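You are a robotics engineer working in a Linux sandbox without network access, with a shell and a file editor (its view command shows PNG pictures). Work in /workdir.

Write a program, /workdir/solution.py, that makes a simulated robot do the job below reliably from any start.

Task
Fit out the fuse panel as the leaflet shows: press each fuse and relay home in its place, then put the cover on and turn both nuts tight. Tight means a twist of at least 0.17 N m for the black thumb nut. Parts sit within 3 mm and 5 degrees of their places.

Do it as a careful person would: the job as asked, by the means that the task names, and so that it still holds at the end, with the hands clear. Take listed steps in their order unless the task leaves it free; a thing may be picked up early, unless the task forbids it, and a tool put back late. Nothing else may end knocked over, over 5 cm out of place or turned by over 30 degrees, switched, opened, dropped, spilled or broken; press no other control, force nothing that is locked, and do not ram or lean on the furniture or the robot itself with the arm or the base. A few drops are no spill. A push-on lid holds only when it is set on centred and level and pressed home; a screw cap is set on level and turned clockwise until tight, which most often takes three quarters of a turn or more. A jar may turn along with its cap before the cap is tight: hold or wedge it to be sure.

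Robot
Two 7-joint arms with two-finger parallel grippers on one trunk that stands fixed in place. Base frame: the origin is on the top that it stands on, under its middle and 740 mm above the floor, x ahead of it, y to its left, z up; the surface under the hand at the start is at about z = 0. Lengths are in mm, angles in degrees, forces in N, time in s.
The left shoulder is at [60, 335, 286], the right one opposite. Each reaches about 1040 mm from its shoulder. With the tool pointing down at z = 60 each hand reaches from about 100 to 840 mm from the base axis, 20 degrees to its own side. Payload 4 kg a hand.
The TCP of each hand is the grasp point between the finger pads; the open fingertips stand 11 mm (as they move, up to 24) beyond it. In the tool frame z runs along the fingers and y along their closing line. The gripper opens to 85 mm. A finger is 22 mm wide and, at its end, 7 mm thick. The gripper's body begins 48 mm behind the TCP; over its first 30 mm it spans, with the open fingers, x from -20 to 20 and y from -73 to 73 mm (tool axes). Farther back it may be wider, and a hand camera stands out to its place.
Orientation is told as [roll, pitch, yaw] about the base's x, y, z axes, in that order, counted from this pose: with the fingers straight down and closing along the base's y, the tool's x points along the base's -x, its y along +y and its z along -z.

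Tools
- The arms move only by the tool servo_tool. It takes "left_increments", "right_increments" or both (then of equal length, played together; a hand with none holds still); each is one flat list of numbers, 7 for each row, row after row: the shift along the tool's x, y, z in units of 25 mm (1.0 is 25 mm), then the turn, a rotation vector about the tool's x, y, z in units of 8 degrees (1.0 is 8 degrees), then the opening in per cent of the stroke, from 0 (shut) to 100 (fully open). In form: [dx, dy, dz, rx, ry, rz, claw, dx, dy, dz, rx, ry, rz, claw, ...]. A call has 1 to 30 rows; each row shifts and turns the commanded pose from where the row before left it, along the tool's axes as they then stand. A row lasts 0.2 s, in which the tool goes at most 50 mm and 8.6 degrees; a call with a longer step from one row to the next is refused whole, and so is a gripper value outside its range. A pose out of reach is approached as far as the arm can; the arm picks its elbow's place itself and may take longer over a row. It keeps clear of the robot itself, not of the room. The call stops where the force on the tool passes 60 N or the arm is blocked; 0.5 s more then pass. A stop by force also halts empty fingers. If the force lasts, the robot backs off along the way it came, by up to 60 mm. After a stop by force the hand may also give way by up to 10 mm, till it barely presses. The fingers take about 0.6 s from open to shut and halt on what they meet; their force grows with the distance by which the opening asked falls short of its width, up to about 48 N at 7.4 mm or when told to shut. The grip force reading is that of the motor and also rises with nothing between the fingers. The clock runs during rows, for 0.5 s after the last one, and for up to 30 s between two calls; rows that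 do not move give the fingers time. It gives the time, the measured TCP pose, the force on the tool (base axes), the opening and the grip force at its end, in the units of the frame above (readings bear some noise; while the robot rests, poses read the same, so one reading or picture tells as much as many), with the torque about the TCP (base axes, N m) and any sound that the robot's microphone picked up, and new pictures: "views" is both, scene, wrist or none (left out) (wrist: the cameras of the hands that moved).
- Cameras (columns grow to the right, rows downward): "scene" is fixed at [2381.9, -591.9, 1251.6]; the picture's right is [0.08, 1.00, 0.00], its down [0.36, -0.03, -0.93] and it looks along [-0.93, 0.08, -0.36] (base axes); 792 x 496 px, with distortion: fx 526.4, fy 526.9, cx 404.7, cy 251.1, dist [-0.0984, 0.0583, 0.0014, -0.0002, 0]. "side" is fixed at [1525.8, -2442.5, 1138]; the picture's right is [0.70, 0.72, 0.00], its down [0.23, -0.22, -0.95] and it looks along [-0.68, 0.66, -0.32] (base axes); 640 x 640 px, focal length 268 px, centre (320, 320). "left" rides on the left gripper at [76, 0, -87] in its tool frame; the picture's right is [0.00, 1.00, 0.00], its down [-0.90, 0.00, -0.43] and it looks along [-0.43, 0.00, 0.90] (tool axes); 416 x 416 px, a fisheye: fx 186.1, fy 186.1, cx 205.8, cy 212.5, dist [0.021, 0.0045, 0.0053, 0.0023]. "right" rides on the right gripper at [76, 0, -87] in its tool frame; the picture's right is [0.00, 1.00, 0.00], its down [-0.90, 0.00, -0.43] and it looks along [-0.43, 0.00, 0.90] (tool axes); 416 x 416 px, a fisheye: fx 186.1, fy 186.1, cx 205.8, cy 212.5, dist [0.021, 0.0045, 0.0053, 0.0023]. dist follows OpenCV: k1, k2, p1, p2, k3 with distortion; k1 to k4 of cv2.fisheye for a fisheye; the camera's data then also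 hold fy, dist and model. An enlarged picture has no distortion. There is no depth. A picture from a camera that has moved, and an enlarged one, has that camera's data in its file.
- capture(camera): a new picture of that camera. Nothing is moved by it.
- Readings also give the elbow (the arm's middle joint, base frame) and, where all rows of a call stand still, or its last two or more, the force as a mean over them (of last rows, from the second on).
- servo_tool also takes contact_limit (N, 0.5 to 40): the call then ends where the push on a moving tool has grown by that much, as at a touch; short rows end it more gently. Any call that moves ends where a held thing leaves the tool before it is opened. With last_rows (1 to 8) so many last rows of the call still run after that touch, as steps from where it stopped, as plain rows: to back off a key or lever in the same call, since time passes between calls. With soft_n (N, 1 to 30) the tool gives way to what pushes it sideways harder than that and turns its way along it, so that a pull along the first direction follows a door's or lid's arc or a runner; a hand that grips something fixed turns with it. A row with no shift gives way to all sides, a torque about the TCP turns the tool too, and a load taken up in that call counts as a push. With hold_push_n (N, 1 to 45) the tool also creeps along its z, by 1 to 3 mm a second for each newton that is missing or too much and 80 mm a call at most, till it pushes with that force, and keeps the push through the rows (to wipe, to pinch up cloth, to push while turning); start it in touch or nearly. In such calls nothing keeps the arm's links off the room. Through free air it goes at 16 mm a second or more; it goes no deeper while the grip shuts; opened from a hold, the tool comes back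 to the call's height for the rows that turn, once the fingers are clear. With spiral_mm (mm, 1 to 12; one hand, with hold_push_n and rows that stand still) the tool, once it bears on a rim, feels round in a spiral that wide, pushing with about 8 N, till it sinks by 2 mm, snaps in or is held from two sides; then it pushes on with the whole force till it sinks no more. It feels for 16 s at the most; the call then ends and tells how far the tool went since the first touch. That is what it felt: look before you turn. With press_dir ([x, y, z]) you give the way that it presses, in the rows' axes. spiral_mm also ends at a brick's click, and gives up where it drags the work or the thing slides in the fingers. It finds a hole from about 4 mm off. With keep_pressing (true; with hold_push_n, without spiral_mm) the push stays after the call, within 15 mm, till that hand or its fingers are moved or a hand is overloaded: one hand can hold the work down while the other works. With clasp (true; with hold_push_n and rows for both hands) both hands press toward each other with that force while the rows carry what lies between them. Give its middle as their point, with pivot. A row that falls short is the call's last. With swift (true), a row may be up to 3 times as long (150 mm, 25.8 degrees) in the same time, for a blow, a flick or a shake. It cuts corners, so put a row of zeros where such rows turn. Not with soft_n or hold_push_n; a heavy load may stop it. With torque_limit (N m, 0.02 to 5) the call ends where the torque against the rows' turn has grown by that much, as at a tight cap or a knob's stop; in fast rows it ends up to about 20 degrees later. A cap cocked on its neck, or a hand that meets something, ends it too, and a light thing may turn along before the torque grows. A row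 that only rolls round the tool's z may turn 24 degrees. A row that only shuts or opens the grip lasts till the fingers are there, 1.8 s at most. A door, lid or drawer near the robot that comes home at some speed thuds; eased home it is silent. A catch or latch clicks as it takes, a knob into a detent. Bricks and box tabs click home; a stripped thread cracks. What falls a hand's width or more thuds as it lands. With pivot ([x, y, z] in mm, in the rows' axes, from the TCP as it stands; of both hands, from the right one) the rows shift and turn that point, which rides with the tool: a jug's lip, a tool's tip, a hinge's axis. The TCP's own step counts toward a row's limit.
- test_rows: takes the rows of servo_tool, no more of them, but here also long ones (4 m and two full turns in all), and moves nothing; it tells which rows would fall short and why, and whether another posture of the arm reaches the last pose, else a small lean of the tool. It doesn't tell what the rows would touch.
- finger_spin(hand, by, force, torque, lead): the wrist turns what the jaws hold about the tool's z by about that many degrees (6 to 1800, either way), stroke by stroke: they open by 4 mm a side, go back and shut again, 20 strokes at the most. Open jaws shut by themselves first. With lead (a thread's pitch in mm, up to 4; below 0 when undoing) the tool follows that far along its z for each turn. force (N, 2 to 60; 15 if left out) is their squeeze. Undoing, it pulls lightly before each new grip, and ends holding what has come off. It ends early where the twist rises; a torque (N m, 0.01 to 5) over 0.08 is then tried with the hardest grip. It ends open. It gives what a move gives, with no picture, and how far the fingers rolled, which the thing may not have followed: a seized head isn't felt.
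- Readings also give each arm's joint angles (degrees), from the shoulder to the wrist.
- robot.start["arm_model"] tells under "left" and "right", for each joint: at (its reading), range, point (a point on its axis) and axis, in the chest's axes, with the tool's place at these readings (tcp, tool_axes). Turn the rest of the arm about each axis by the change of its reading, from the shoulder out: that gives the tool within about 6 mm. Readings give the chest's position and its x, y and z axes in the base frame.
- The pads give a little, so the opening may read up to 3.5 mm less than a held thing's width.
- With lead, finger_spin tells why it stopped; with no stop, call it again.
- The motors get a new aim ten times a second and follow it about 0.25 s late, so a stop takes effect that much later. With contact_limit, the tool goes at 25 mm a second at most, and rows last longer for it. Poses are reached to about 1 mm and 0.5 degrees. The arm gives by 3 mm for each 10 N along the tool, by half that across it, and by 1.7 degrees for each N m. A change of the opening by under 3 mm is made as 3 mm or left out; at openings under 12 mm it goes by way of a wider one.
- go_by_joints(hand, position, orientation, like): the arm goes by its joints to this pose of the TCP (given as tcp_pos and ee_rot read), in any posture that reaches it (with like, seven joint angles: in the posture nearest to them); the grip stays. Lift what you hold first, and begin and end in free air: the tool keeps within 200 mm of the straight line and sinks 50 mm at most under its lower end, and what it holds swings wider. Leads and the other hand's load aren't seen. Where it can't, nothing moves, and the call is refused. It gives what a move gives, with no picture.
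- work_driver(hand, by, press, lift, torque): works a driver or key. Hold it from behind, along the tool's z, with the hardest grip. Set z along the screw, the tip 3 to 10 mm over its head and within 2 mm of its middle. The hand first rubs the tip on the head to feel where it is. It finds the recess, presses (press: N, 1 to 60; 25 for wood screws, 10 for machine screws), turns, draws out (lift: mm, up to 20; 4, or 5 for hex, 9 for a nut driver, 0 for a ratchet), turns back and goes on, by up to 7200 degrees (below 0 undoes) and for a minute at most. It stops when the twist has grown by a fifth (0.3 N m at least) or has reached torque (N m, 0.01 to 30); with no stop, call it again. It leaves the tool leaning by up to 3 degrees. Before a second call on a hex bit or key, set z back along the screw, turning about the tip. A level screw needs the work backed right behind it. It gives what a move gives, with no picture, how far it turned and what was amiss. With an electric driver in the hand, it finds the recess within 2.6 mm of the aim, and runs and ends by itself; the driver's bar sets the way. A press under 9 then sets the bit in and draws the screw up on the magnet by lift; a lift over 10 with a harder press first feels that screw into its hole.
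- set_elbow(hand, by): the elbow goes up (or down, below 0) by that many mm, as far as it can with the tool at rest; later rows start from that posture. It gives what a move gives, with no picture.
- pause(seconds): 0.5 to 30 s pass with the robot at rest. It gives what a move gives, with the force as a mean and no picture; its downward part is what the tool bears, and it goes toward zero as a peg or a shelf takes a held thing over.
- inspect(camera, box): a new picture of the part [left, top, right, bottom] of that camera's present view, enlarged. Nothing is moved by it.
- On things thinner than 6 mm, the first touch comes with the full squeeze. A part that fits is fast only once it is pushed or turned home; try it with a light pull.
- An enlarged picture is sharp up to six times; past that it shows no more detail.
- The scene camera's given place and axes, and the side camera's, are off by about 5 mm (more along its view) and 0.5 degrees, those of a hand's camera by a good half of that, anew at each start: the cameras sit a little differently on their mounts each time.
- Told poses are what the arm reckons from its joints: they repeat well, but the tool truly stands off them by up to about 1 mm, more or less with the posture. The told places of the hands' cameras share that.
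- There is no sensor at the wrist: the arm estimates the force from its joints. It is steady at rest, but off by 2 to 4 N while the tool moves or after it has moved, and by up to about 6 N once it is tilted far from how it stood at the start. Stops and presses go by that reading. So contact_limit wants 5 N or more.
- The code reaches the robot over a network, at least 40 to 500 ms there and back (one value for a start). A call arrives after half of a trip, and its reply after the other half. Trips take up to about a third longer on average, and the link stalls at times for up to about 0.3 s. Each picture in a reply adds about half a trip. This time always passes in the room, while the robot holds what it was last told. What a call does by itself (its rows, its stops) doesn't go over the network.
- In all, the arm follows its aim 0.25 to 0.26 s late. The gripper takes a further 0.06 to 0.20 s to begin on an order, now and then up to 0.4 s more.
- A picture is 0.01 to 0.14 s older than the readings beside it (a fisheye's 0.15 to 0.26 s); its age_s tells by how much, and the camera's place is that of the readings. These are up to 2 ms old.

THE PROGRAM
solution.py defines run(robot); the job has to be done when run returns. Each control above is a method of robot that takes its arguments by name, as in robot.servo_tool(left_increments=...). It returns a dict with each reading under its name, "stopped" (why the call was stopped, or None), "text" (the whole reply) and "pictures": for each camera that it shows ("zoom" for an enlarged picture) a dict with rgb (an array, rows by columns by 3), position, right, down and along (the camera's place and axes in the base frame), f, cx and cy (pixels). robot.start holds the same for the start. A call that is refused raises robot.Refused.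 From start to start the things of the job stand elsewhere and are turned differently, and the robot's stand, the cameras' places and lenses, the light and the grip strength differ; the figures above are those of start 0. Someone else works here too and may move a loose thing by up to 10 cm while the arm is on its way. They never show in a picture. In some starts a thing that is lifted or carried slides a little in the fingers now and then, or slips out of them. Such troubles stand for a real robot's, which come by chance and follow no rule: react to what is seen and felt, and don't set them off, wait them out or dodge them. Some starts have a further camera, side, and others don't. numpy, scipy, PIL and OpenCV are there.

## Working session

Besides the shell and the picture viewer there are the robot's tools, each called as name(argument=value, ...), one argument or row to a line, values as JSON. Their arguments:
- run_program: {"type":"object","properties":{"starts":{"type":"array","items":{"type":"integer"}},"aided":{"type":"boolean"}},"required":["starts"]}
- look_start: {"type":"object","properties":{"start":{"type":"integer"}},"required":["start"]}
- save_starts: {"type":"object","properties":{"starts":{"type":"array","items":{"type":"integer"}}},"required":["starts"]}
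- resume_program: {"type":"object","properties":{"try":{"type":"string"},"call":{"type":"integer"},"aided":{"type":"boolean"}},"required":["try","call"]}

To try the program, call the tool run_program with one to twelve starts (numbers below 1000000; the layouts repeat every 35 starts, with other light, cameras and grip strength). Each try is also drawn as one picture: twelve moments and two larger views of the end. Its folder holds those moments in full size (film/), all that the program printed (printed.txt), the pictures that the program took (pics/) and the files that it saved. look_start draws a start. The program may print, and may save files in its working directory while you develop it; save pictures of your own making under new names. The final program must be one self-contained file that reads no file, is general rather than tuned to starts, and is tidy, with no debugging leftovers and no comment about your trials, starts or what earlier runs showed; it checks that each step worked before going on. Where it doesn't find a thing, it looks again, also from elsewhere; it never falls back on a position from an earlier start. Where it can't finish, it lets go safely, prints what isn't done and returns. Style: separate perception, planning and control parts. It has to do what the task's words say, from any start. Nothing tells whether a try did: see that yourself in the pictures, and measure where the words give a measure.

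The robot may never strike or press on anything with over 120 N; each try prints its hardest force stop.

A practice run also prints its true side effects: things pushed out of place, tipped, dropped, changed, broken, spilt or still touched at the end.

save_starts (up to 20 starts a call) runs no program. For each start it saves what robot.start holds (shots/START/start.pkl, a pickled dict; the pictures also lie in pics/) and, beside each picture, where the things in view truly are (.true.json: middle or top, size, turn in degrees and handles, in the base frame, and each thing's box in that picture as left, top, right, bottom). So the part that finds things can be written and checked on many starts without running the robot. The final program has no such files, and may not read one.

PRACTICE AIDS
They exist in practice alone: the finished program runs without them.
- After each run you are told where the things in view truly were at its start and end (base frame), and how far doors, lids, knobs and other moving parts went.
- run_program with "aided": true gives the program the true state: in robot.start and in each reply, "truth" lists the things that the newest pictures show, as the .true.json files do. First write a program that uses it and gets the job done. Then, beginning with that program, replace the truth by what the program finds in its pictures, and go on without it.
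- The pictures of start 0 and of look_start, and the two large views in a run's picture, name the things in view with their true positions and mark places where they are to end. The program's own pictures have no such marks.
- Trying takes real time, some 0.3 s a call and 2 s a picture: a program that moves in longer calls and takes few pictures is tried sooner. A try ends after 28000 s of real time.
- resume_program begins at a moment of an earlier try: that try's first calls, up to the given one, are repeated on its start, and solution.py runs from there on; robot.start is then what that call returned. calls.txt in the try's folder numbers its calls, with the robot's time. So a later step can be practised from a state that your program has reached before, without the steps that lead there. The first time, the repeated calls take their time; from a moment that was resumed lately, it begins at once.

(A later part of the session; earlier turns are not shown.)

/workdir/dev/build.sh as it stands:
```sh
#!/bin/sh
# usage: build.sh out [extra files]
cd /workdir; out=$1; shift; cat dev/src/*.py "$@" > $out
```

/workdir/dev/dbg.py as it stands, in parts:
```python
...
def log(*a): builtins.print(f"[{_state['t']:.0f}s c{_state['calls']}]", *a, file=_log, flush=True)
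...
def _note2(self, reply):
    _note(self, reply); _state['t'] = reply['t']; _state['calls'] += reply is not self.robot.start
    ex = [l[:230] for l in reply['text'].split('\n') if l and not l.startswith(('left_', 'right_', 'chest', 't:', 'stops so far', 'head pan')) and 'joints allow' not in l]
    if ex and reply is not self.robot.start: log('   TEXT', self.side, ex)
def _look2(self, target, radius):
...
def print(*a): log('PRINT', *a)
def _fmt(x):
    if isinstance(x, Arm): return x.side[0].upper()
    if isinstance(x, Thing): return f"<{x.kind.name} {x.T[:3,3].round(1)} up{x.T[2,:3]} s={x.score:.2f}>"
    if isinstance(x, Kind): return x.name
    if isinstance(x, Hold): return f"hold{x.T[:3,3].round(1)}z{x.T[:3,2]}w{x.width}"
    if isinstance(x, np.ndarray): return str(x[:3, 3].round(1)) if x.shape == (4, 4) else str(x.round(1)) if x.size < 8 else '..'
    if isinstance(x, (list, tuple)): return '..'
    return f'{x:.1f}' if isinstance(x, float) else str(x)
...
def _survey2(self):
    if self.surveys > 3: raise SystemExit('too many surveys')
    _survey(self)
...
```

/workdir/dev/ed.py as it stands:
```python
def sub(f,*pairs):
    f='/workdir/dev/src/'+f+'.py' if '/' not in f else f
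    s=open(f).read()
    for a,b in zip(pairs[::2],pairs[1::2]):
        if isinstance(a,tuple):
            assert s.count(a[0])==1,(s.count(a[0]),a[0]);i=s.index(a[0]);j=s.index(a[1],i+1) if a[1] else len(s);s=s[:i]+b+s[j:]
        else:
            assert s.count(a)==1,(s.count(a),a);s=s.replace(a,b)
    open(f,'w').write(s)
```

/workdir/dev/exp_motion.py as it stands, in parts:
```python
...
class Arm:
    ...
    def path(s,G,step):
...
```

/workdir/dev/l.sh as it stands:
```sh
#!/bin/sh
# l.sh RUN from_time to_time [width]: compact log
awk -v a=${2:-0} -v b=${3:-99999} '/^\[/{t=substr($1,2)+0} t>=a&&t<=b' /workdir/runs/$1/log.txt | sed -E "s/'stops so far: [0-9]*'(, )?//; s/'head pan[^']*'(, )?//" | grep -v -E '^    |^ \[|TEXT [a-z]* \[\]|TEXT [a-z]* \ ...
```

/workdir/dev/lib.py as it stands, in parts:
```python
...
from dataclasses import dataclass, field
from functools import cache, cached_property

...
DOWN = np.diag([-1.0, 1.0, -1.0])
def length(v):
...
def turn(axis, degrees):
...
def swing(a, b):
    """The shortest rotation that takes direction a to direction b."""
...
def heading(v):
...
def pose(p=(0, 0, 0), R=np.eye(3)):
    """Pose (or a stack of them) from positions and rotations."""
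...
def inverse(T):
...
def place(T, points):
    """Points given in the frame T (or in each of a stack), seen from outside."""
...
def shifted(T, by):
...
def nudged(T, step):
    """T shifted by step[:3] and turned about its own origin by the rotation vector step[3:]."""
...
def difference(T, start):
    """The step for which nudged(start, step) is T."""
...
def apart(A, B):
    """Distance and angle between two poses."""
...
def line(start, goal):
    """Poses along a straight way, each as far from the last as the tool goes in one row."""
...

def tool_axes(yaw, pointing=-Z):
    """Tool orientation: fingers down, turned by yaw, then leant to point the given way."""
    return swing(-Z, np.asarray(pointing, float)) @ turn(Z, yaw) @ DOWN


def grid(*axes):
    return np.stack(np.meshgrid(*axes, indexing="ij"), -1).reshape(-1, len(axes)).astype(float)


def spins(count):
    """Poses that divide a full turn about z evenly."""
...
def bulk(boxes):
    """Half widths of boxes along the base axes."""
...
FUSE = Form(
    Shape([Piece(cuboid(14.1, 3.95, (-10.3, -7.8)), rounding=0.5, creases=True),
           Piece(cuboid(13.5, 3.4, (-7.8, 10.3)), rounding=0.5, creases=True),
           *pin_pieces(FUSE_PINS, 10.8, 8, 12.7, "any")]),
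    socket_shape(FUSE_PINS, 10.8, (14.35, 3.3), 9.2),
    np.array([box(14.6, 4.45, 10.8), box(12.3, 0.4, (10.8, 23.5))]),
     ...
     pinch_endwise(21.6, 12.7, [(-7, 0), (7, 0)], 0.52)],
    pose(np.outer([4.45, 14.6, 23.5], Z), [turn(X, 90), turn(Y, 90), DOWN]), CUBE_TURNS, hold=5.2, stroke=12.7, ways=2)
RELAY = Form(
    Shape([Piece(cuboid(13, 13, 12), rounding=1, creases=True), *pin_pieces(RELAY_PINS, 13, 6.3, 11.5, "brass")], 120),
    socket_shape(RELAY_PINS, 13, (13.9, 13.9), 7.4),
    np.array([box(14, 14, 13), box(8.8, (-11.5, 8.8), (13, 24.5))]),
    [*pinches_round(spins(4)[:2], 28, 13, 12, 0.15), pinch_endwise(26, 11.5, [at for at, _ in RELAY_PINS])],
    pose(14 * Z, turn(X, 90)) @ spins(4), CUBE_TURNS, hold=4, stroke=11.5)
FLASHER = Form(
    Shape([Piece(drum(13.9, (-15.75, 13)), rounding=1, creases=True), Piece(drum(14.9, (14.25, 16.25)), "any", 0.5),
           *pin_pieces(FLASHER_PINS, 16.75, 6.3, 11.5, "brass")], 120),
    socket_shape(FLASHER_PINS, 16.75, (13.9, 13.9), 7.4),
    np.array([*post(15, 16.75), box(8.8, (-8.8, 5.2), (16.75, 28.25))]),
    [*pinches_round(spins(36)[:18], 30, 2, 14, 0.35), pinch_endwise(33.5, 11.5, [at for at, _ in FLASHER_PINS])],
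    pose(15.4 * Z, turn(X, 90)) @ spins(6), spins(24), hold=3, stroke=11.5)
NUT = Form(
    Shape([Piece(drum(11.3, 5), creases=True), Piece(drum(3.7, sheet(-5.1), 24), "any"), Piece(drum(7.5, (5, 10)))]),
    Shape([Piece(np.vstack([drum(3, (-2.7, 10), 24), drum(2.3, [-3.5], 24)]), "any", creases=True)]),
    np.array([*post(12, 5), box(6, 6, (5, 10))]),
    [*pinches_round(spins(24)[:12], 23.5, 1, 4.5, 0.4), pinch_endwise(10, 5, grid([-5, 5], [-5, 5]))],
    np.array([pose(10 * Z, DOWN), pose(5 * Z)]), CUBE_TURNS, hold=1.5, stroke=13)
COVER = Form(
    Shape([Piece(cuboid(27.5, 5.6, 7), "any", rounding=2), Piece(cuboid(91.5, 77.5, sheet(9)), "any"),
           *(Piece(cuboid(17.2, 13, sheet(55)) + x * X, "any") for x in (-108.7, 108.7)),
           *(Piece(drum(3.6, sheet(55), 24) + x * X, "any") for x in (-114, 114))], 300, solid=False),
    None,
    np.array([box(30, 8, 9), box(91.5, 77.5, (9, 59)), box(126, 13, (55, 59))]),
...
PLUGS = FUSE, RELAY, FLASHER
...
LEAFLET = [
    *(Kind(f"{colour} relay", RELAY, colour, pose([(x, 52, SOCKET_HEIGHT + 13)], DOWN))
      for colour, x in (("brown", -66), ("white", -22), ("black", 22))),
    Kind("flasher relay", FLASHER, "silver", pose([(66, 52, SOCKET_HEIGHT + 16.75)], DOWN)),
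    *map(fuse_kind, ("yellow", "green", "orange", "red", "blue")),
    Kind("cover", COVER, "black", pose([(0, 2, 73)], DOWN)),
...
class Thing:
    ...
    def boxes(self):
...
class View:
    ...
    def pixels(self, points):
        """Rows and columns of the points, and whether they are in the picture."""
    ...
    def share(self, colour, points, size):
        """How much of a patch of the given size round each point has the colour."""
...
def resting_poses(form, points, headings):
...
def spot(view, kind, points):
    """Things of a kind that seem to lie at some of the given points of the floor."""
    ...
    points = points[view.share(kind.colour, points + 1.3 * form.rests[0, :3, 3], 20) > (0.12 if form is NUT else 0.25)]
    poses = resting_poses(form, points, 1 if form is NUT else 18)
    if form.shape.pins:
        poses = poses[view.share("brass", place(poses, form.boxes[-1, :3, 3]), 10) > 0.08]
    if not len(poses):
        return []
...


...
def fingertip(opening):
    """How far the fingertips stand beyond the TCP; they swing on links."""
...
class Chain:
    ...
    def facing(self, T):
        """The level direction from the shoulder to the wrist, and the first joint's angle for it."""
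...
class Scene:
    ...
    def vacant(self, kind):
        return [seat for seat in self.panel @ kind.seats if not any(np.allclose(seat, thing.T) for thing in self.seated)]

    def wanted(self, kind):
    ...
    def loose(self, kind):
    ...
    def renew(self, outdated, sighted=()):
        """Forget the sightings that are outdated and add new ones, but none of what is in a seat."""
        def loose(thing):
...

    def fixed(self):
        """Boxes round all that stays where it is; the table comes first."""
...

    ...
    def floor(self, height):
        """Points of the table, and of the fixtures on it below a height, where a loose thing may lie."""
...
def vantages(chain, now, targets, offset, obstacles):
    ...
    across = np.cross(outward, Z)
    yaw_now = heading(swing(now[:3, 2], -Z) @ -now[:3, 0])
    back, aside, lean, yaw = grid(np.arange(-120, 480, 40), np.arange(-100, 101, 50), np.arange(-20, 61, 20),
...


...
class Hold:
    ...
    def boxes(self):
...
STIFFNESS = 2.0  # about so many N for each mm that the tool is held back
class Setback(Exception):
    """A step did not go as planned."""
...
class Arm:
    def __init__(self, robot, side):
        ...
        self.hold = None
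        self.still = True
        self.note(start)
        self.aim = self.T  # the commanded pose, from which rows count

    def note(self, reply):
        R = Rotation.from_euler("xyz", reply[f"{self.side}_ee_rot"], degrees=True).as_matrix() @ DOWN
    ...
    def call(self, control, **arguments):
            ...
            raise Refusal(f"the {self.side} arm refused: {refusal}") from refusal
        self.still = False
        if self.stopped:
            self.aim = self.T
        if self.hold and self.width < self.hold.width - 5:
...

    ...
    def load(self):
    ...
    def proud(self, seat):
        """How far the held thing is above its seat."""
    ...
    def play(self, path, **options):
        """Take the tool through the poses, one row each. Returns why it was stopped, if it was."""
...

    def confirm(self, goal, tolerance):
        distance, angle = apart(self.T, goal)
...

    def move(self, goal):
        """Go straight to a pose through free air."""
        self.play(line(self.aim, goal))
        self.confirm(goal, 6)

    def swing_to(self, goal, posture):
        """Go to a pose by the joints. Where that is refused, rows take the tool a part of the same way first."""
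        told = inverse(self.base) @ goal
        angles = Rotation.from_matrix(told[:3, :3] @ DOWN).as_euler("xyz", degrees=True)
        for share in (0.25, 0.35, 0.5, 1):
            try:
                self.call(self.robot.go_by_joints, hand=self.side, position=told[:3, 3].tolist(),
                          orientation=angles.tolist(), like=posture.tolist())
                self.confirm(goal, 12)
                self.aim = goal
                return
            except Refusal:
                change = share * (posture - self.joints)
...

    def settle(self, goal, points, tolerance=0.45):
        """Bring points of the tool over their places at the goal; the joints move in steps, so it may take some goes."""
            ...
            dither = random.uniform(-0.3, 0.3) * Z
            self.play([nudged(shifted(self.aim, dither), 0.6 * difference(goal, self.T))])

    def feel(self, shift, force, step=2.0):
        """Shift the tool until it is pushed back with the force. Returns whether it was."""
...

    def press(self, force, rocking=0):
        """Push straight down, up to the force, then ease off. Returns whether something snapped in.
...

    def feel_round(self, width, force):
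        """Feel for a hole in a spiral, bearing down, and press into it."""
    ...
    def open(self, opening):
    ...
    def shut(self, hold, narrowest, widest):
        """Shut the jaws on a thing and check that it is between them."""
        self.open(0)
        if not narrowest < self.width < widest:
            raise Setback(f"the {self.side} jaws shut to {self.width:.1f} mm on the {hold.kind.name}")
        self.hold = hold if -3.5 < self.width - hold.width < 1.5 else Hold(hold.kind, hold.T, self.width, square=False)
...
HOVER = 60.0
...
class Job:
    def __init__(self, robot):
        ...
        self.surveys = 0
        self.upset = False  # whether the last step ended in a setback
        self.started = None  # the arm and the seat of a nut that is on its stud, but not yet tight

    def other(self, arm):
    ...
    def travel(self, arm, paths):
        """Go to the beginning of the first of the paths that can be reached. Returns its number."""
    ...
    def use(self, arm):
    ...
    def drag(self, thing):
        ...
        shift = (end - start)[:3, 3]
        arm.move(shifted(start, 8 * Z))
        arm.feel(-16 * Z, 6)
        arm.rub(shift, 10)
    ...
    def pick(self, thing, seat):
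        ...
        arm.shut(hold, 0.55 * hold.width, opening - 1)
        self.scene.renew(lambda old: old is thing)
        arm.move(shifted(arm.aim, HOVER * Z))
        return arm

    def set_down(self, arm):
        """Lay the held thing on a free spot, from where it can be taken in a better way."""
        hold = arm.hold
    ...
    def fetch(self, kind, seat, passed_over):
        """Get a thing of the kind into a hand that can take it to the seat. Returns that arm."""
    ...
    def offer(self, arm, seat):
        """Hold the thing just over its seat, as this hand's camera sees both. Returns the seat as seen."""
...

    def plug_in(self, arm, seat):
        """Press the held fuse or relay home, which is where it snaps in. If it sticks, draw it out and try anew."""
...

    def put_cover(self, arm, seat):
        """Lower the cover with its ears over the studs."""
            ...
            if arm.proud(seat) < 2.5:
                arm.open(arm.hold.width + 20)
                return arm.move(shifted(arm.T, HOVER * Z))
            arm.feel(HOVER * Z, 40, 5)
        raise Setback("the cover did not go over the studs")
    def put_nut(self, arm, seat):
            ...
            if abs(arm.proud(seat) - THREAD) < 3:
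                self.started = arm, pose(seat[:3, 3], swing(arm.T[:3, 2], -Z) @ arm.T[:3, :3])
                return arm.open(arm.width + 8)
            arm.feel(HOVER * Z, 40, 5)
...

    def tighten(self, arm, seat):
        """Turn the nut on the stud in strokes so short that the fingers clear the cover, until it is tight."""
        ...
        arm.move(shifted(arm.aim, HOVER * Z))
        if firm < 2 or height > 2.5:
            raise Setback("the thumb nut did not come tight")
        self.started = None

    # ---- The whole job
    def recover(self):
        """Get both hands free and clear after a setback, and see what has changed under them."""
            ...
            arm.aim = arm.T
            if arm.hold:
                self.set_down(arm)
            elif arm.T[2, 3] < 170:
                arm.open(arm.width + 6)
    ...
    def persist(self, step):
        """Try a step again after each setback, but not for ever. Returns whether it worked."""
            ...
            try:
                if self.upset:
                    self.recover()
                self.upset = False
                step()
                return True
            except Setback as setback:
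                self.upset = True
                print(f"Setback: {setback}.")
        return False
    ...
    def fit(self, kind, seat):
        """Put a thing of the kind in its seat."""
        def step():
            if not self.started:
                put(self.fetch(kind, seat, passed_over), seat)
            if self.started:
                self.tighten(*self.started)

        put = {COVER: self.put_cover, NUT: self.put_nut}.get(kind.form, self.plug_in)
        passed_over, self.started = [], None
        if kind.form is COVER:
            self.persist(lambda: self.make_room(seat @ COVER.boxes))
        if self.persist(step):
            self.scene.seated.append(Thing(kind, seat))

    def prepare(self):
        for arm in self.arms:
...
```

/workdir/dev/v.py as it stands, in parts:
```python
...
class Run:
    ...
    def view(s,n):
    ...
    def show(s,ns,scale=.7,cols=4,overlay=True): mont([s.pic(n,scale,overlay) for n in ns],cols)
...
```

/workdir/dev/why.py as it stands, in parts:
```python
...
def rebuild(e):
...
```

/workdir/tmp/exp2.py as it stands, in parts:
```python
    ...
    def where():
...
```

```bash
cd /workdir && F='s/ +/ /g; s/ c[0-9]+\]/]/'; for s in 9 15; do echo "-- force $s"; grep -v "as was asked" runs/030_start$s/log.txt | grep -B3 -A1 -E "TEXT.*stopped in row.*force" | sed -E "$F" | cut -c1-200 | head -12; done; cd dev; OMP_NUM_THREADS=1 python - <<'EOF'
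from why import *
R=Run('030_start28');e=[e for e in R.events if e['tag']=='travel'][0];job=rebuild(e)
print([(t.T[:3,3],t.T[2,:3],round(t.score,2)) for t in job.scene.sighted if t.kind.form is NUT])
R=Run('030_start1');print(len(R.views),[(v['n'],v['side'][0],v['target'][:2].astype(int).tolist()) for v in R.views[155:159]])
R.show([154,155,156,157,158],.6,5)
EOF
./l.sh 030_start1 832 1075 130 | cut -c1-120 | head -12
```

```text
-- force 9
 [ 0., 0., 0., 1.]]]), hold=5.2, stroke=12.7, ways=2) [ 599. -135.2 34.8]
[1645s] settle [ 599. -135.2 86.3] [ 0. 0. 24.] -> None R [ 598.7 -135.6 86.8] F [ 0.8 -0.2 -0.3] w 0.0
[1648s] feel [ -0. -0. -30.] 8 -> True R [ 598.8 -136.2 72.1] F [ 0. -0.1 1.6] w 0.0
[1653s] TEXT right ['heard: snap', 'stopped in row 2 (right hand): the force on the tool passed its limit at 60 N (the readings are from after the stop); the commanded pose is now the measured one']
[1654s] press 50 -> True R [ 597.1 -136.1 67.9] F [ 0.6 -0.1 1.7] w 0.0
-- force 15
 [ 0. , 0. , 0. , 1. ]]]), hold=3, stroke=11.5, ways=1) [595.4 -37.3 40.7]
[631s] settle [595.4 -37.3 97. ] [ 0. 0. 24.] -> None R [595.8 -37.5 97.1] F [-0.7 0.4 1.1] w 0.0
[634s] feel [ -0. -0. -30.] 8 -> True R [596.5 -37. 87.9] F [-0.9 1.3 0.8] w 0.0
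[640s] TEXT right ['heard: snap', 'stopped in row 2 (right hand): the force on the tool passed its limit at 60 N (the readings are from after the stop); the commanded pose is now the measured one']
[641s] press 50 -> True R [595.3 -37.9 82.4] F [-1.9 0.8 0.8] w 0.0
[(array([ 722.8, -313.1,   10. ]), array([-0.1, -0. , -1. ]), np.float64(0.81)), (array([ 604.1, -237.9,    9.9]), array([ 0.,  0., -1.]), np.float64(0.8)), (array([ 221.8, -440.8,    9.9]), array([-0.,  0., -1.]), np.float64(0.32)), (array([ 951.6, -436.4,    9.9]), array([ 0.1, -0. , -1. ]), np.float64(0.31)), (array([ 973.1, -440. ,    4.9]), array([0. , 0.1, 1. ]), np.float64(0.31)), (array([ 300.3, -442.4,   10. ]), array([-0., -0., -1.]), np.float64(0.31)), (array([1010.1, -436.4,    9.8]), array([-0.,  0., -1.]), np.float64(0.3)), (array([ 766.2, -440.1,    4.9]), array([-0.,  0.,  1.]), np.float64(0.3)), (array([ 513. , -436.2,    9.8]), array([-0. ,  0.1, -1. ]), np.float64(0.29)), (array([583.4, -39.8,  33.9]), array([ 0. ,  0.1, -1. ]), np.float64(0.29)), (array([ 445.1, -440.1,    4.9]), array([0., 0., 1.]), np.float64(0.28)), (array([563.1, -62. ,  34.2]), array([ 0., -0., -1.]), np.float64(0.28)), (array([ 551.2, -112. ,   34. ]), array([ 0., -0., -1.]), np.float64(0.27)), (array([989.3, -85.2,   5.1]), array([-0., -0.,  1.]), np.float64(0.27)), (array([ 242. , -436.7,    9.9]), array([-0.1,  0.1, -1. ]), np.float64(0.27)), (array([ 817.4, -435.9,   10.2]), array([-0., -0., -1.]), np.float64(0.27)), (array([ 737., -436.,   10.]), array([-0.,  0., -1.]), np.float64(0.26)), (array([ 581.5, -112.1,   34.1]), array([ 0., -0., -1.]), np.float64(0.26)), (array([ 535.5, -437.7,   10.2]), array([-0.1, -0.1, -1. ]), np.float64(0.26)), (array([ 575.2, -143.3,   33.9]), array([ 0., -0., -1.]), np.float64(0.26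)), (array([ 468.1, -440.2,    5. ]), array([0., 0., 1.]), np.float64(0.26)), (array([581.2, -89.6,  29. ]), array([-0.,  0.,  1.]), np.float64(0.25)), (array([ 865.7, -436.7,   10.1]), array([-0.1,  0. , -1. ]), np.float64(0.25)), (array([ 159.5, -441.6,    9.8]), array([ 0. ,  0.1, -1. ]), np.float64(0.25)), (array([ 669. , -441.4,    9.9]), array([-0. ,  0.1, -1. ]), np.float64(0.25)), (array([ 620. , -116.3,   34. ]), array([-0., -0., -1.]), np.float64(0.24)), (array([648. , -64.7,  28.9]), array([0., 0., 1.]), np.float64(0.24)), (array([   7.6, -290.6,   10.1]), array([-0., -0., -1.]), np.float64(0.24)), (array([ 490.1, -434.9,   10. ]), array([-0., -0., -1.]), np.float64(0.24)), (array([ 414.1, -436. ,    9.9]), array([ 0.,  0., -1.]), np.float64(0.24)), (array([ 927.1, -435.9,    9.8]), array([-0., -0., -1.]), np.float64(0.24)), (array([628. , -62.9,  34.3]), array([-0.,  0., -1.]), np.float64(0.24)), (array([ 789.1, -441. ,   10. ]), array([-0., -0., -1.]), np.float64(0.24)), (array([521.6, -65.9,  34.2]), array([ 0., -0., -1.]), np.float64(0.23)), (array([ 843. , -440.5,    5.1]), array([-0.,  0.,  1.]), np.float64(0.23)), (array([ 640.7, -147.7,   29. ]), array([ 0.1, -0.1,  1. ]), np.float64(0.22)), (array([ 550.9, -156.5,   33.9]), array([ 0.1, -0.1, -1. ]), np.float64(0.22)), (array([628.4, -24.3,  28.8]), array([0.1, 0.1, 1. ]), np.float64(0.22)), (array([ 570.6, -440.5,    9.9]), array([ 0.,  0., -1.]), np.float64(0.22)), (array([ 186.1, -440. ,    5.1]), array([-0., -0.,  1.]), np.float64(0.22)), (array([ 527.7, -148.9,   33.9]), array([ 0.1, -0. , -1. ]), np.float64(0.22)), (array([ 613.3, -436.6,   10. ]), array([ 0. , -0.1, -1. ]), np.float64(0.22)), (array([  81.4, -434.9,   10. ]), array([ 0., -0., -1.]), np.float64(0.21)), (array([ 898.6, -436.7,   10.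 ]), array([ 0.1,  0. , -1. ]), np.float64(0.21)), (array([ 516. , -110.6,   28.9]), array([-0.1,  0. ,  1. ]), np.float64(0.21)), (array([ 503.5, -150.8,   28.9]), array([ 0.1, -0. ,  1. ]), np.float64(0.21)), (array([667.6, -92.3,  29.1]), array([-0. ,  0.1,  1. ]), np.float64(0.21)), (array([ 716.1, -437.9,    9.9]), array([-0., -0., -1.]), np.float64(0.21)), (array([ 264.2, -436.1,   10. ]), array([ 0., -0., -1.]), np.float64(0.21)), (array([595.7, -63. ,  34. ]), array([ 0.,  0., -1.]), np.float64(0.21)), (array([498.7, -96.1,  34. ]), array([ 0.1,  0. , -1. ]), np.float64(0.21)), (array([230. ,  -7. ,   9.9]), array([-0.1, -0.1, -1. ]), np.float64(0.2)), (array([ 230.6, -154.5,   10. ]), array([-0. ,  0.1, -1. ]), np.float64(0.2)), (array([ 129.7, -436.3,   10. ]), array([ 0., -0., -1.]), np.float64(0.2)), (array([ 610.7, -145.8,   34.1]), array([-0.,  0., -1.]), np.float64(0.2)), (array([498.4,  52.1,   9.9]), array([ 0., -0., -1.]), np.float64(0.2)), (array([ 601. , -103.1,   34. ]), array([-0., -0., -1.]), np.float64(0.19)), (array([ 442.7, -146.1,   10. ]), array([ 0.1, -0. , -1. ]), np.float64(0.19)), (array([ 688.7, -107.7,   14. ]), array([-0.,  0., -1.]), np.float64(0.19)), (array([ 20.3, -58.4,  10. ]), array([-0., -0., -1.]), np.float64(0.17)), (array([ 637. , -442. ,   10.2]), array([ 0.1, -0.1, -1. ]), np.float64(0.17)), (array([ 655. , -109.4,   28.8]), array([0., 0., 1.]), np.float64(0.17)), (array([ 440.3, -125.4,   10.1]), array([ 0., -0., -1.]), np.float64(0.17)), (array([608.4, -80.8,  29. ]), array([0., 0., 1.]), np.float64(0.17)), (array([ 143.4, -174.7,   10.1]), array([ 0., -0., -1.]), np.float64(0.16)), (array([539.4, -40.3,  34. ]), array([ 0.,  0., -1.]), np.float64(0.16)), (array([  27.6, -282.6,    5. ]), array([-0.,  0.,  1.]), np.float64(0.16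)), (array([700.4, -67. ,  14. ]), array([ 0.1,  0. , -1. ]), np.float64(0.16)), (array([ 567.8, -336.9,    5. ]), array([ 0., -0.,  1.]), np.float64(0.15)), (array([426.1, -31.9,  13. ]), array([-0.,  0., -1.]), np.float64(0.15)), (array([359.3,  56.2,   5. ]), array([-0.1, -0. ,  1. ]), np.float64(0.15)), (array([ 695.5, -433.5,    5.1]), array([ 0. , -0.1,  1. ]), np.float64(0.15)), (array([595. , -21.2,  33.9]), array([-0.,  0., -1.]), np.float64(0.15)), (array([ 234.6, -113.5,   10. ]), array([ 0.,  0., -1.]), np.float64(0.15)), (array([ 693.6, -200.6,   10. ]), array([-0. , -0.1, -1. ]), np.float64(0.15)), (array([234.6, -89.6,   9.9]), array([ 0., -0., -1.]), np.float64(0.15)), (array([ 689.2, -154.6,   14. ]), array([-0., -0., -1.]), np.float64(0.15)), (array([ 554. , -428.1,   10. ]), array([ 0.,  0., -1.]), np.float64(0.15)), (array([ 479. , -154.6,   14. ]), array([ 0.1, -0. , -1. ]), np.float64(0.15)), (array([229.4, -33.4,  10. ]), array([ 0.,  0., -1.]), np.float64(0.14)), (array([ 253.6, -294.2,    4.9]), array([ 0., -0.,  1.]), np.float64(0.14)), (array([ 485.2, -112. ,   14. ]), array([ 0.,  0., -1.]), np.float64(0.14)), (array([ 50.9, 287.6,   5. ]), array([-0., -0.,  1.]), np.float64(0.14)), (array([   8.2, -317.6,   10. ]), array([-0., -0., -1.]), np.float64(0.14)), (array([  6.9, 332.4,   5. ]), array([-0.,  0.,  1.]), np.float64(0.14)), (array([ 727.3, -204.5,   10.1]), array([ 0.,  0., -1.]), np.float64(0.14)), (array([506. , -51.5,  28.9]), array([0., 0., 1.]), np.float64(0.13)), (array([  89.4, -413.7,   10. ]), array([-0.,  0., -1.]), np.float64(0.13)), (array([ 244.1, -214.1,   10. ]), array([-0.,  0., -1.]), np.float64(0.13)), (array([240.4, 144.2,   5. ]), array([0. , 0.1, 1. ]), np.float64(0.13)), (array([221.5,  51.4,   5. ]), array([-0., -0.,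  1.]), np.float64(0.12)), (array([ 654.7, -426.8,    9.9]), array([-0. ,  0.1, -1. ]), np.float64(0.12)), (array([  8., 308.,  10.]), array([ 0.1,  0. , -1. ]), np.float64(0.12)), (array([  -9.9, -331.1,    5. ]), array([ 0., -0.,  1.]), np.float64(0.12)), (array([716.1,  47.1,  10. ]), array([ 0.1,  0.1, -1. ]), np.float64(0.12)), (array([  3.9, 358. ,   5. ]), array([0., 0., 1.]), np.float64(0.11)), (array([ 203.9, -427.8,    4.9]), array([0.1, 0.1, 1. ]), np.float64(0.11)), (array([ 508.7, -375.3,    5. ]), array([-0.,  0.,  1.]), np.float64(0.11)), (array([ 109.6, -163. ,   10. ]), array([ 0.,  0., -1.]), np.float64(0.11)), (array([ 416.7, -176.9,   10. ]), array([-0.1,  0. , -1. ]), np.float64(0.11)), (array([ 701.6, -304.3,   10. ]), array([ 0.,  0., -1.]), np.float64(0.11)), (array([ -9.4, 382.9,  10. ]), array([-0.,  0., -1.]), np.float64(0.11)), (array([ 328.9, -264.9,    5. ]), array([-0.,  0.,  1.]), np.float64(0.11)), (array([ 702.9, -123.6,   14. ]), array([ 0., -0., -1.]), np.float64(0.11)), (array([ 229.9, -133.6,    5. ]), array([-0.,  0.,  1.]), np.float64(0.1))]
259 [(155, 'r', [198, -270]), (156, 'r', [198, -130]), (157, 'r', [338, -270]), (158, 'r', [338, -130])]
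[832s c408] feel [11.7 10.4 57.9] 30 5 -> False R [280.1 -190.3 149.9] F [-2.5 -0.2 0.5] w 6.0
[832s c408] LOOK_ROUND [268.8 -200.6 92. ]
[871s c424] locate v 159 0.11 [264. -178.] <flasher relay [258.4 -177.9 28.1] up[-0.07 0.3 -0.95] s=0.09>
[871s c424] SURVEY
[944s c484] SURVEY
[1045s c555] locate v 250 0.17 [394. -158.] <flasher relay [385.7 -157.6 13.7] up[-0.01 -1. 0 ] s=0.03>
[1061s c564] locate v 253 0.11 [260 -246.] <flasher relay [249. -247.7 23.1] up[-0.66 -0.51 0.56] s=0.08>
[1074s c573] locate v 256 0.11 [267. -226.] <flasher relay [252.1 -231.9 22.9] up[-0.03 -0.61 0.79] s=0.14>
[1074s c573] Traceback (most recent call last):
 File "solution.py", line 1873, in run
 File "solution.py", line 1801, in run
 File "solution.py", line 1789, in work
```

View /workdir/tmp/a.png

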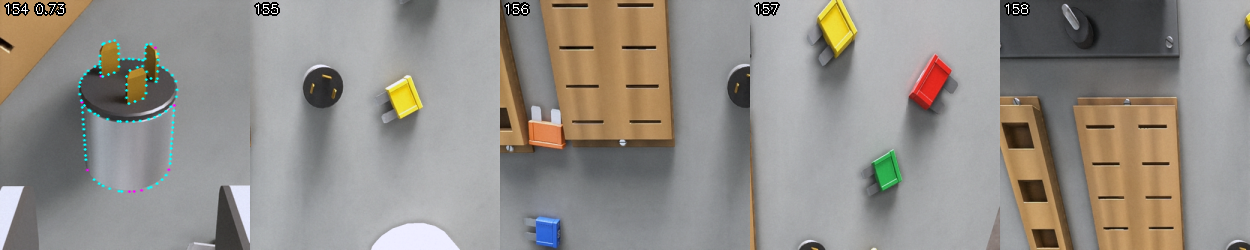

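```bash
cd /workdir && cat > tmp/e.py <<'EOF'
import sys;sys.path.insert(0,'dev')
from ed import sub
sub('b_models','''    pose(np.outer([4.45, 14.6, 23.5], Z), [turn(X, 90), turn(Y, 90), DOWN]), CUBE_TURNS, hold=5.2, stroke=12.7, ways=2)''',
'''    pose(np.outer([4.45, 14.6, 10.8, 23.5], Z), [turn(X, 90), turn(Y, 90), np.eye(3), DOWN]),
    CUBE_TURNS, hold=5.2, stroke=12.7, ways=2)''',
'''    pose(14 * Z, turn(X, 90)) @ spins(4), CUBE_TURNS, hold=4, stroke=11.5)''',
'''    np.array([*pose(14 * Z, turn(X, 90)) @ spins(4), pose(13 * Z), pose(24.5 * Z, DOWN)]),
    CUBE_TURNS, hold=4, stroke=11.5)''',
'''    pose(15.4 * Z, turn(X, 90)) @ spins(6), spins(24), hold=3, stroke=11.5)''',
'''    np.array([*pose(15.4 * Z, turn(X, 90)) @ spins(6), pose(16.75 * Z), pose(28.25 * Z, DOWN)]),
    spins(24), hold=3, stroke=11.5)''',
'''    np.array([pose(10 * Z, DOWN), pose(5 * Z)]), CUBE''','''    np.array([pose(10 * Z, DOWN), pose(5 * Z), pose(12 * Z, turn(X, 90))]), CUBE''')
sub('c_see','''    poses = resting_poses(form, points, 1 if form is NUT else 18)
    if form.shape.pins:
        poses = poses[view.share("brass", place(poses, form.boxes[-1, :3, 3]), 10) > 0.08]
''','''    poses = resting_poses(form, points, 5 if form is NUT else 18)
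    if form.shape.pins:
        pins, standing = place(poses, form.boxes[-1, :3, 3]), np.abs(poses[:, 2, 2]) > 0.9
        poses = poses[np.where(standing, view.share("brass", pins, 24) > 0.01, view.share("brass", pins, 10) > 0.08)]
''')
sub('e_arm','''        self.aim = self.T  # the commanded pose, from which rows count
''','''        self.aim = self.T  # the commanded pose, from which rows count
        self.idle_force = self.force  # what the force read when the tool was last known to be free
''',
('    def confirm(self','    def swing_to('),'''    def move(self, goal):
        """Go straight to a pose through free air. A second go makes up for the sag under a load."""
        for _ in range(2):
            self.play(line(self.aim, goal))
            distance, angle = apart(self.T, goal)
            if distance < 6 and angle < 3:
                return
            self.aim = self.T
            if self.stopped or length(self.force) > 20:
                break
        raise Setback(f"the {self.side} arm fell short by {distance:.0f} mm and {angle:.0f} degrees")

''',
'''                self.confirm(goal, 12)
                self.aim = goal
                return
''','''                if self.stopped or max(apart(self.T, goal)) > 15:
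                    raise Setback(f"the {self.side} arm was held up on its way")
                self.aim = goal
                return
''',
'''            self.play([nudged(shifted(self.aim, dither), 0.6 * difference(goal, self.T))])
''','''            self.play([nudged(shifted(self.aim, dither), 0.6 * difference(goal, self.T))])
        self.idle_force = self.force
''',
('    def press(self','    def feel_round('),'''    def ease(self):
        """Give way until the tool bears on nothing, so that it is where it is aimed."""
        for _ in range(8):
            strain = self.force - self.idle_force
            if length(strain) < 5:
                break
            self.play([shifted(self.aim, strain * [0.7, 0.7, 1] / STIFFNESS)] * 2)
        self.aim = self.T

    def press(self, force, rocking=0):
        """Push straight down, up to the force, then ease off. Returns whether something snapped in.

        Under load the arm gives way outward, which would cock a part, so the aim is drawn in against that.
        """
        slant = -Z - 0.3 * self.chain.facing(self.T)[0]
        for _ in range(14):
            strain = self.force - self.idle_force
            if self.snapped or strain[2] > force:
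                break
            more = min(0.6 * (force + 3 - strain[2]), 11)
            if self.play([shifted(self.aim, (more * slant + 0.7 * strain * (X + Y)) / STIFFNESS)] * 2):
                break
        if rocking and not self.stopped and not self.snapped:
            self.play(shifted(self.aim, rocking * turn(Z, np.arange(0, 720, 45)) @ X))
        self.play(line(self.aim, self.T))
        self.ease()
        return self.snapped

    def bear_down(self, path, force, **options):
        self.play(path, hold_push_n=force, press_dir=(-self.T[2, :3]).tolist(), **options)
        self.ease()

''',
'''        self.still = True
        self.note(start)''','''        self.still = True
        self.snapped = False  # whether something has been heard to snap in since the jaws took hold
        self.note(start)''',
'''        self.still = False
        if self.stopped:''','''        self.still = False
        self.snapped |= "heard: snap" in self.text or ", snap" in self.text
        if self.stopped:''',
'''        self.open(0)
        if not narrowest''','''        self.open(0)
        self.snapped = False
        if not narrowest''')
sub('d_plan','''    def fixed(self):''','''    def take(self, thing):
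        """Forget a thing that has been picked up, and with it the spare sightings of its kind."""
        others = [other for other in self.loose(thing.kind) if other is not thing]
        self.renew(lambda old: old.kind is thing.kind and old not in others)

    def fixed(self):''')
sub('f_job','''        self.upset = False  # whether the last step ended in a setback
        self.started = None  # the arm and the seat of a nut that is on its stud, but not yet tight
''','''        self.upsets = 0  # the setbacks since both hands were last free and clear
        self.pending = None  # the step that is left to do on a thing that is in its seat, but not yet fast
''',
'''        arm.move(shifted(start, 8 * Z))
''','''        arm.settle(shifted(start, 8 * Z), fingertip(0) * Z, tolerance=1)
''',
'''        self.scene.renew(lambda old: old is thing)
        arm.move(shifted(arm.aim, HOVER * Z))
        return arm
''','''        if arm.feel(HOVER / 2 * Z, 25, 5):
            arm.open(opening)
            raise Setback(f"the {thing.kind.name} is stuck")
        self.scene.take(thing)
        arm.move(shifted(arm.aim, HOVER / 2 * Z))
        return arm
''',
('    def plug_in(self','    def put_cover('),'''    def note_done(self, arm, kind, seat):
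        """Note that a thing is fast in its seat, and lift the hand off it."""
        self.scene.seated.append(Thing(kind, seat))
        self.pending = None
        if arm.hold:
            arm.open(arm.hold.width + (20 if kind.form is COVER else 5))
        arm.move(shifted(arm.T, HOVER * Z))

    def plug_in(self, arm, seat):
        """Press the held fuse or relay into its seat. It is home when it snaps in."""
        hold, form = arm.hold, arm.hold.kind.form
        for _ in range(2):
            seat = self.offer(arm, seat)
            arm.feel(-(form.stroke + 12) * Z, 10)
            if arm.proud(seat) > form.stroke - 2.5:
                arm.feel_round(4, 12)
            if arm.proud(seat) < form.stroke - 1:
                arm.press(15 if form is FLASHER else 36)  # pushed hard, a round can would tilt between the pads
            if arm.snapped:
                return self.note_done(arm, hold.kind, seat)
            if arm.proud(seat) < form.stroke - 3:
                self.pending = partial(self.press_home, arm, hold, seat)
                arm.open(hold.width + 5)
                return arm.move(shifted(arm.T, HOVER * Z))
            arm.feel(HOVER * Z, 40, 5)
        raise Setback(f"the {hold.kind.name} did not go into its seat")

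    def press_home(self, arm, hold, seat):
        """Press on the head of a part in its seat with the shut fingers. If it jams, draw it out again."""
        form, grip = hold.kind.form, seat @ inverse(hold.T)
        on_head = pose(seat[:3, 3] + (bulk(form.boxes[0])[2] + fingertip(0)) * Z, upright(grip[:3, :3]))
        self.use(arm).open(0)
        self.travel(arm, [[shifted(on_head, HOVER / 2 * Z), on_head]])
        arm.settle(shifted(on_head, (form.stroke + 4) * Z), fingertip(0) * Z)
        if not arm.feel(-(form.stroke + 12) * Z, 8) and (arm.T - on_head)[2, 3] < -4:
            self.pending = None
            raise Setback(f"the {hold.kind.name} has fallen from its seat")
        if arm.press(50, rocking=3) or (arm.T - on_head)[2, 3] < 1.5:
            return self.note_done(arm, hold.kind, seat)
        grip = shifted(grip, (arm.T - on_head)[2, 3] * Z)
        arm.move(shifted(grip, HOVER * Z))
        arm.open(hold.width + 7)
        arm.feel(-HOVER * Z, 8, step=4)
        arm.shut(hold, hold.width - 3.5, hold.width + 1.5)
        if arm.feel(HOVER * Z, 40, 5):
            arm.open(hold.width + 5)
        else:
            self.pending = None
        raise Setback(f"the {hold.kind.name} jammed in its seat")

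''',
'''                arm.open(arm.hold.width + 20)
                return arm.move(shifted(arm.T, HOVER * Z))
''','''                return self.note_done(arm, arm.hold.kind, seat)
''',
'''                self.started = arm, pose(seat[:3, 3], swing(arm.T[:3, 2], -Z) @ arm.T[:3, :3])
''','''                self.pending = partial(self.tighten, arm, arm.hold.kind, pose(seat[:3, 3], upright(arm.T[:3, :3])))
''',
'def tighten(self, arm, seat)','def tighten(self, arm, kind, seat)',
'''                self.started = None
                raise Setback("the thumb nut has come''','''                self.pending = None
                raise Setback("the thumb nut has come''',
'''        arm.move(shifted(arm.aim, HOVER * Z))
        if firm < 2 or height > 2.5:
            raise Setback("the thumb nut did not come tight")
        self.started = None
''','''        if firm < 2 or height > 2.5:
            raise Setback("the thumb nut did not come tight")
        self.note_done(arm, kind, seat)
''',
'''            if arm.hold:
                self.set_down(arm)
            elif''','''            if arm.hold and self.upsets > 2:
                arm.feel(-arm.T[2, 3] * Z, 8, step=4)
                arm.open(arm.width + 6)
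            if arm.hold:
                self.set_down(arm)
            elif''',
'''                if self.upset:
                    self.recover()
                self.upset = False
''','''                if self.upsets:
                    self.recover()
                self.upsets = 0
''','''                self.upset = True
''','''                self.upsets += 1
''',
('        def step():','    def prepare('),'''        def step():
            if not self.pending and self.scene.wanted(kind) == wanted:
                put(self.fetch(kind, seat, passed_over), seat)
            if self.pending:
                self.pending()

        put = {COVER: self.put_cover, NUT: self.put_nut}.get(kind.form, self.plug_in)
        wanted, passed_over, self.pending = self.scene.wanted(kind), [], None
        if kind.form is COVER:
            self.persist(partial(self.make_room, seat @ COVER.boxes))
        self.persist(step)

''')
sub('d_plan','''        return [seat for seat in self.panel @ kind.seats if not any(np.allclose(seat, thing.T) for thing in self.seated)]''',
'''        return [seat for seat in self.panel @ kind.seats if all(apart(seat, thing.T)[0] > 12 for thing in self.seated)]''')
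sub('a_head','cache, cached_property','cache, cached_property, partial',
('def tool_axes(','def grid('),'''def tool_axes(yaw):
    """Tool orientation: fingers down, turned by yaw."""
    return turn(Z, yaw) @ DOWN


def upright(R):
    """The nearest orientation with z straight down."""
    return swing(R[:, 2], -Z) @ R


''')
sub('d_plan','heading(swing(now[:3, 2], -Z) @ -now[:3, 0])','heading(-upright(now[:3, :3])[:, 0])')
sub('/workdir/dev/dbg.py',"    if isinstance(x, Kind): return x.name","    if isinstance(x, Kind): return x.name\n    if isinstance(x, Form): return ''",
"log('   TEXT', self.side, ex)","log('   TEXT', self.side, ex, *([self.force] if 'snap' in reply['text'] else []))","self.surveys > 3","self.surveys > 5")
EOF
python tmp/e.py && dev/build.sh dev/lib.py && grep -h -o "heard: [^']*" runs/0{21,24,26,30}*/log.txt | sort | uniq -c; grep -h -i "snap" runs/0{21,24,26,30}*/log.txt | grep -v "heard: snap" | cut -c1-250 | head -3; cd dev; OMP_NUM_THREADS=1 python - <<'EOF'
from why import *
import time
R=Run('030_start1');job=rebuild([e for e in R.events if e['tag']=='state'][-1]);fl=job.scene.floor(30)
for n in (155,156,158):
    v=R.view(n);P=fl[v.pixels(fl)[2]];o=[]
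    for k in (3,2,10):
        t=time.time();S=spot(v,LEAFLET[k],P);o.append((k,round(time.time()-t,1),[(s.T[:3,3].astype(int).tolist(),round(float(s.score),2)) for s in S[:1]]))
    print(n,o)
EOF
```

```text
      2 heard: pop
    310 heard: snap
      7 heard: thud
      2 heard: thud, thud, thud, thud
155 [(3, 2.7, [([238, -226, 16], 0.74)]), (2, 2.4, [([238, -226, 25], 0.33)]), (10, 0.9, [([232, -232, 12], 0.49)])]
156 [(3, 0.2, [([239, -226, 27], 0.51)]), (2, 0.1, [([238, -225, 24], 0.24)]), (10, 0.1, [([181, -155, 11], 0.4)])]
158 [(3, 0.2, [([239, -224, 28], 0.41)]), (2, 0.1, [([240, -224, 24], 0.12)]), (10, 0.1, [([408, -91, 23], 0.5)])]
```

```bash
cd /workdir && cat > tmp/e.py <<'EOF'
import sys;sys.path.insert(0,'dev')
from ed import sub
sub('e_arm','''"heard: snap" in self.text or ", snap" in self.text''','''"snap" in self.text''')
sub('d_plan','''    faces = spins({FUSE: 2, RELAY: 4, FLASHER: 36}[form])[:, :3, 1] if form in PLUGS else [Z, -Z]
''','''    stands = form is COVER or form is NUT and hold.T[2, 2] > 0.3
    faces = [Z] if stands else spins({FUSE: 2, RELAY: 4}.get(form, 36))[:, :3, 1]
''')
sub('f_job','''            return 7 * (not direct) + 5 * (not hold.upright and not hold.passable) + np.clip(far / 50, 0, 3)
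''','''            awkward = 5 * (not hold.upright and not hold.passable) + 6 * (hold.T[2, 2] < -0.75)
            return 7 * (not direct) + awkward + np.clip(far / 50, 0, 3)
''')
EOF
python tmp/e.py && dev/build.sh dev/lib.py && dev/build.sh solution.py dev/dbg.py; grep -c thud runs/030*/log.txt | grep -v ":0"
```

```text
runs/030_start11/log.txt:1
runs/030_start3/log.txt:1
```

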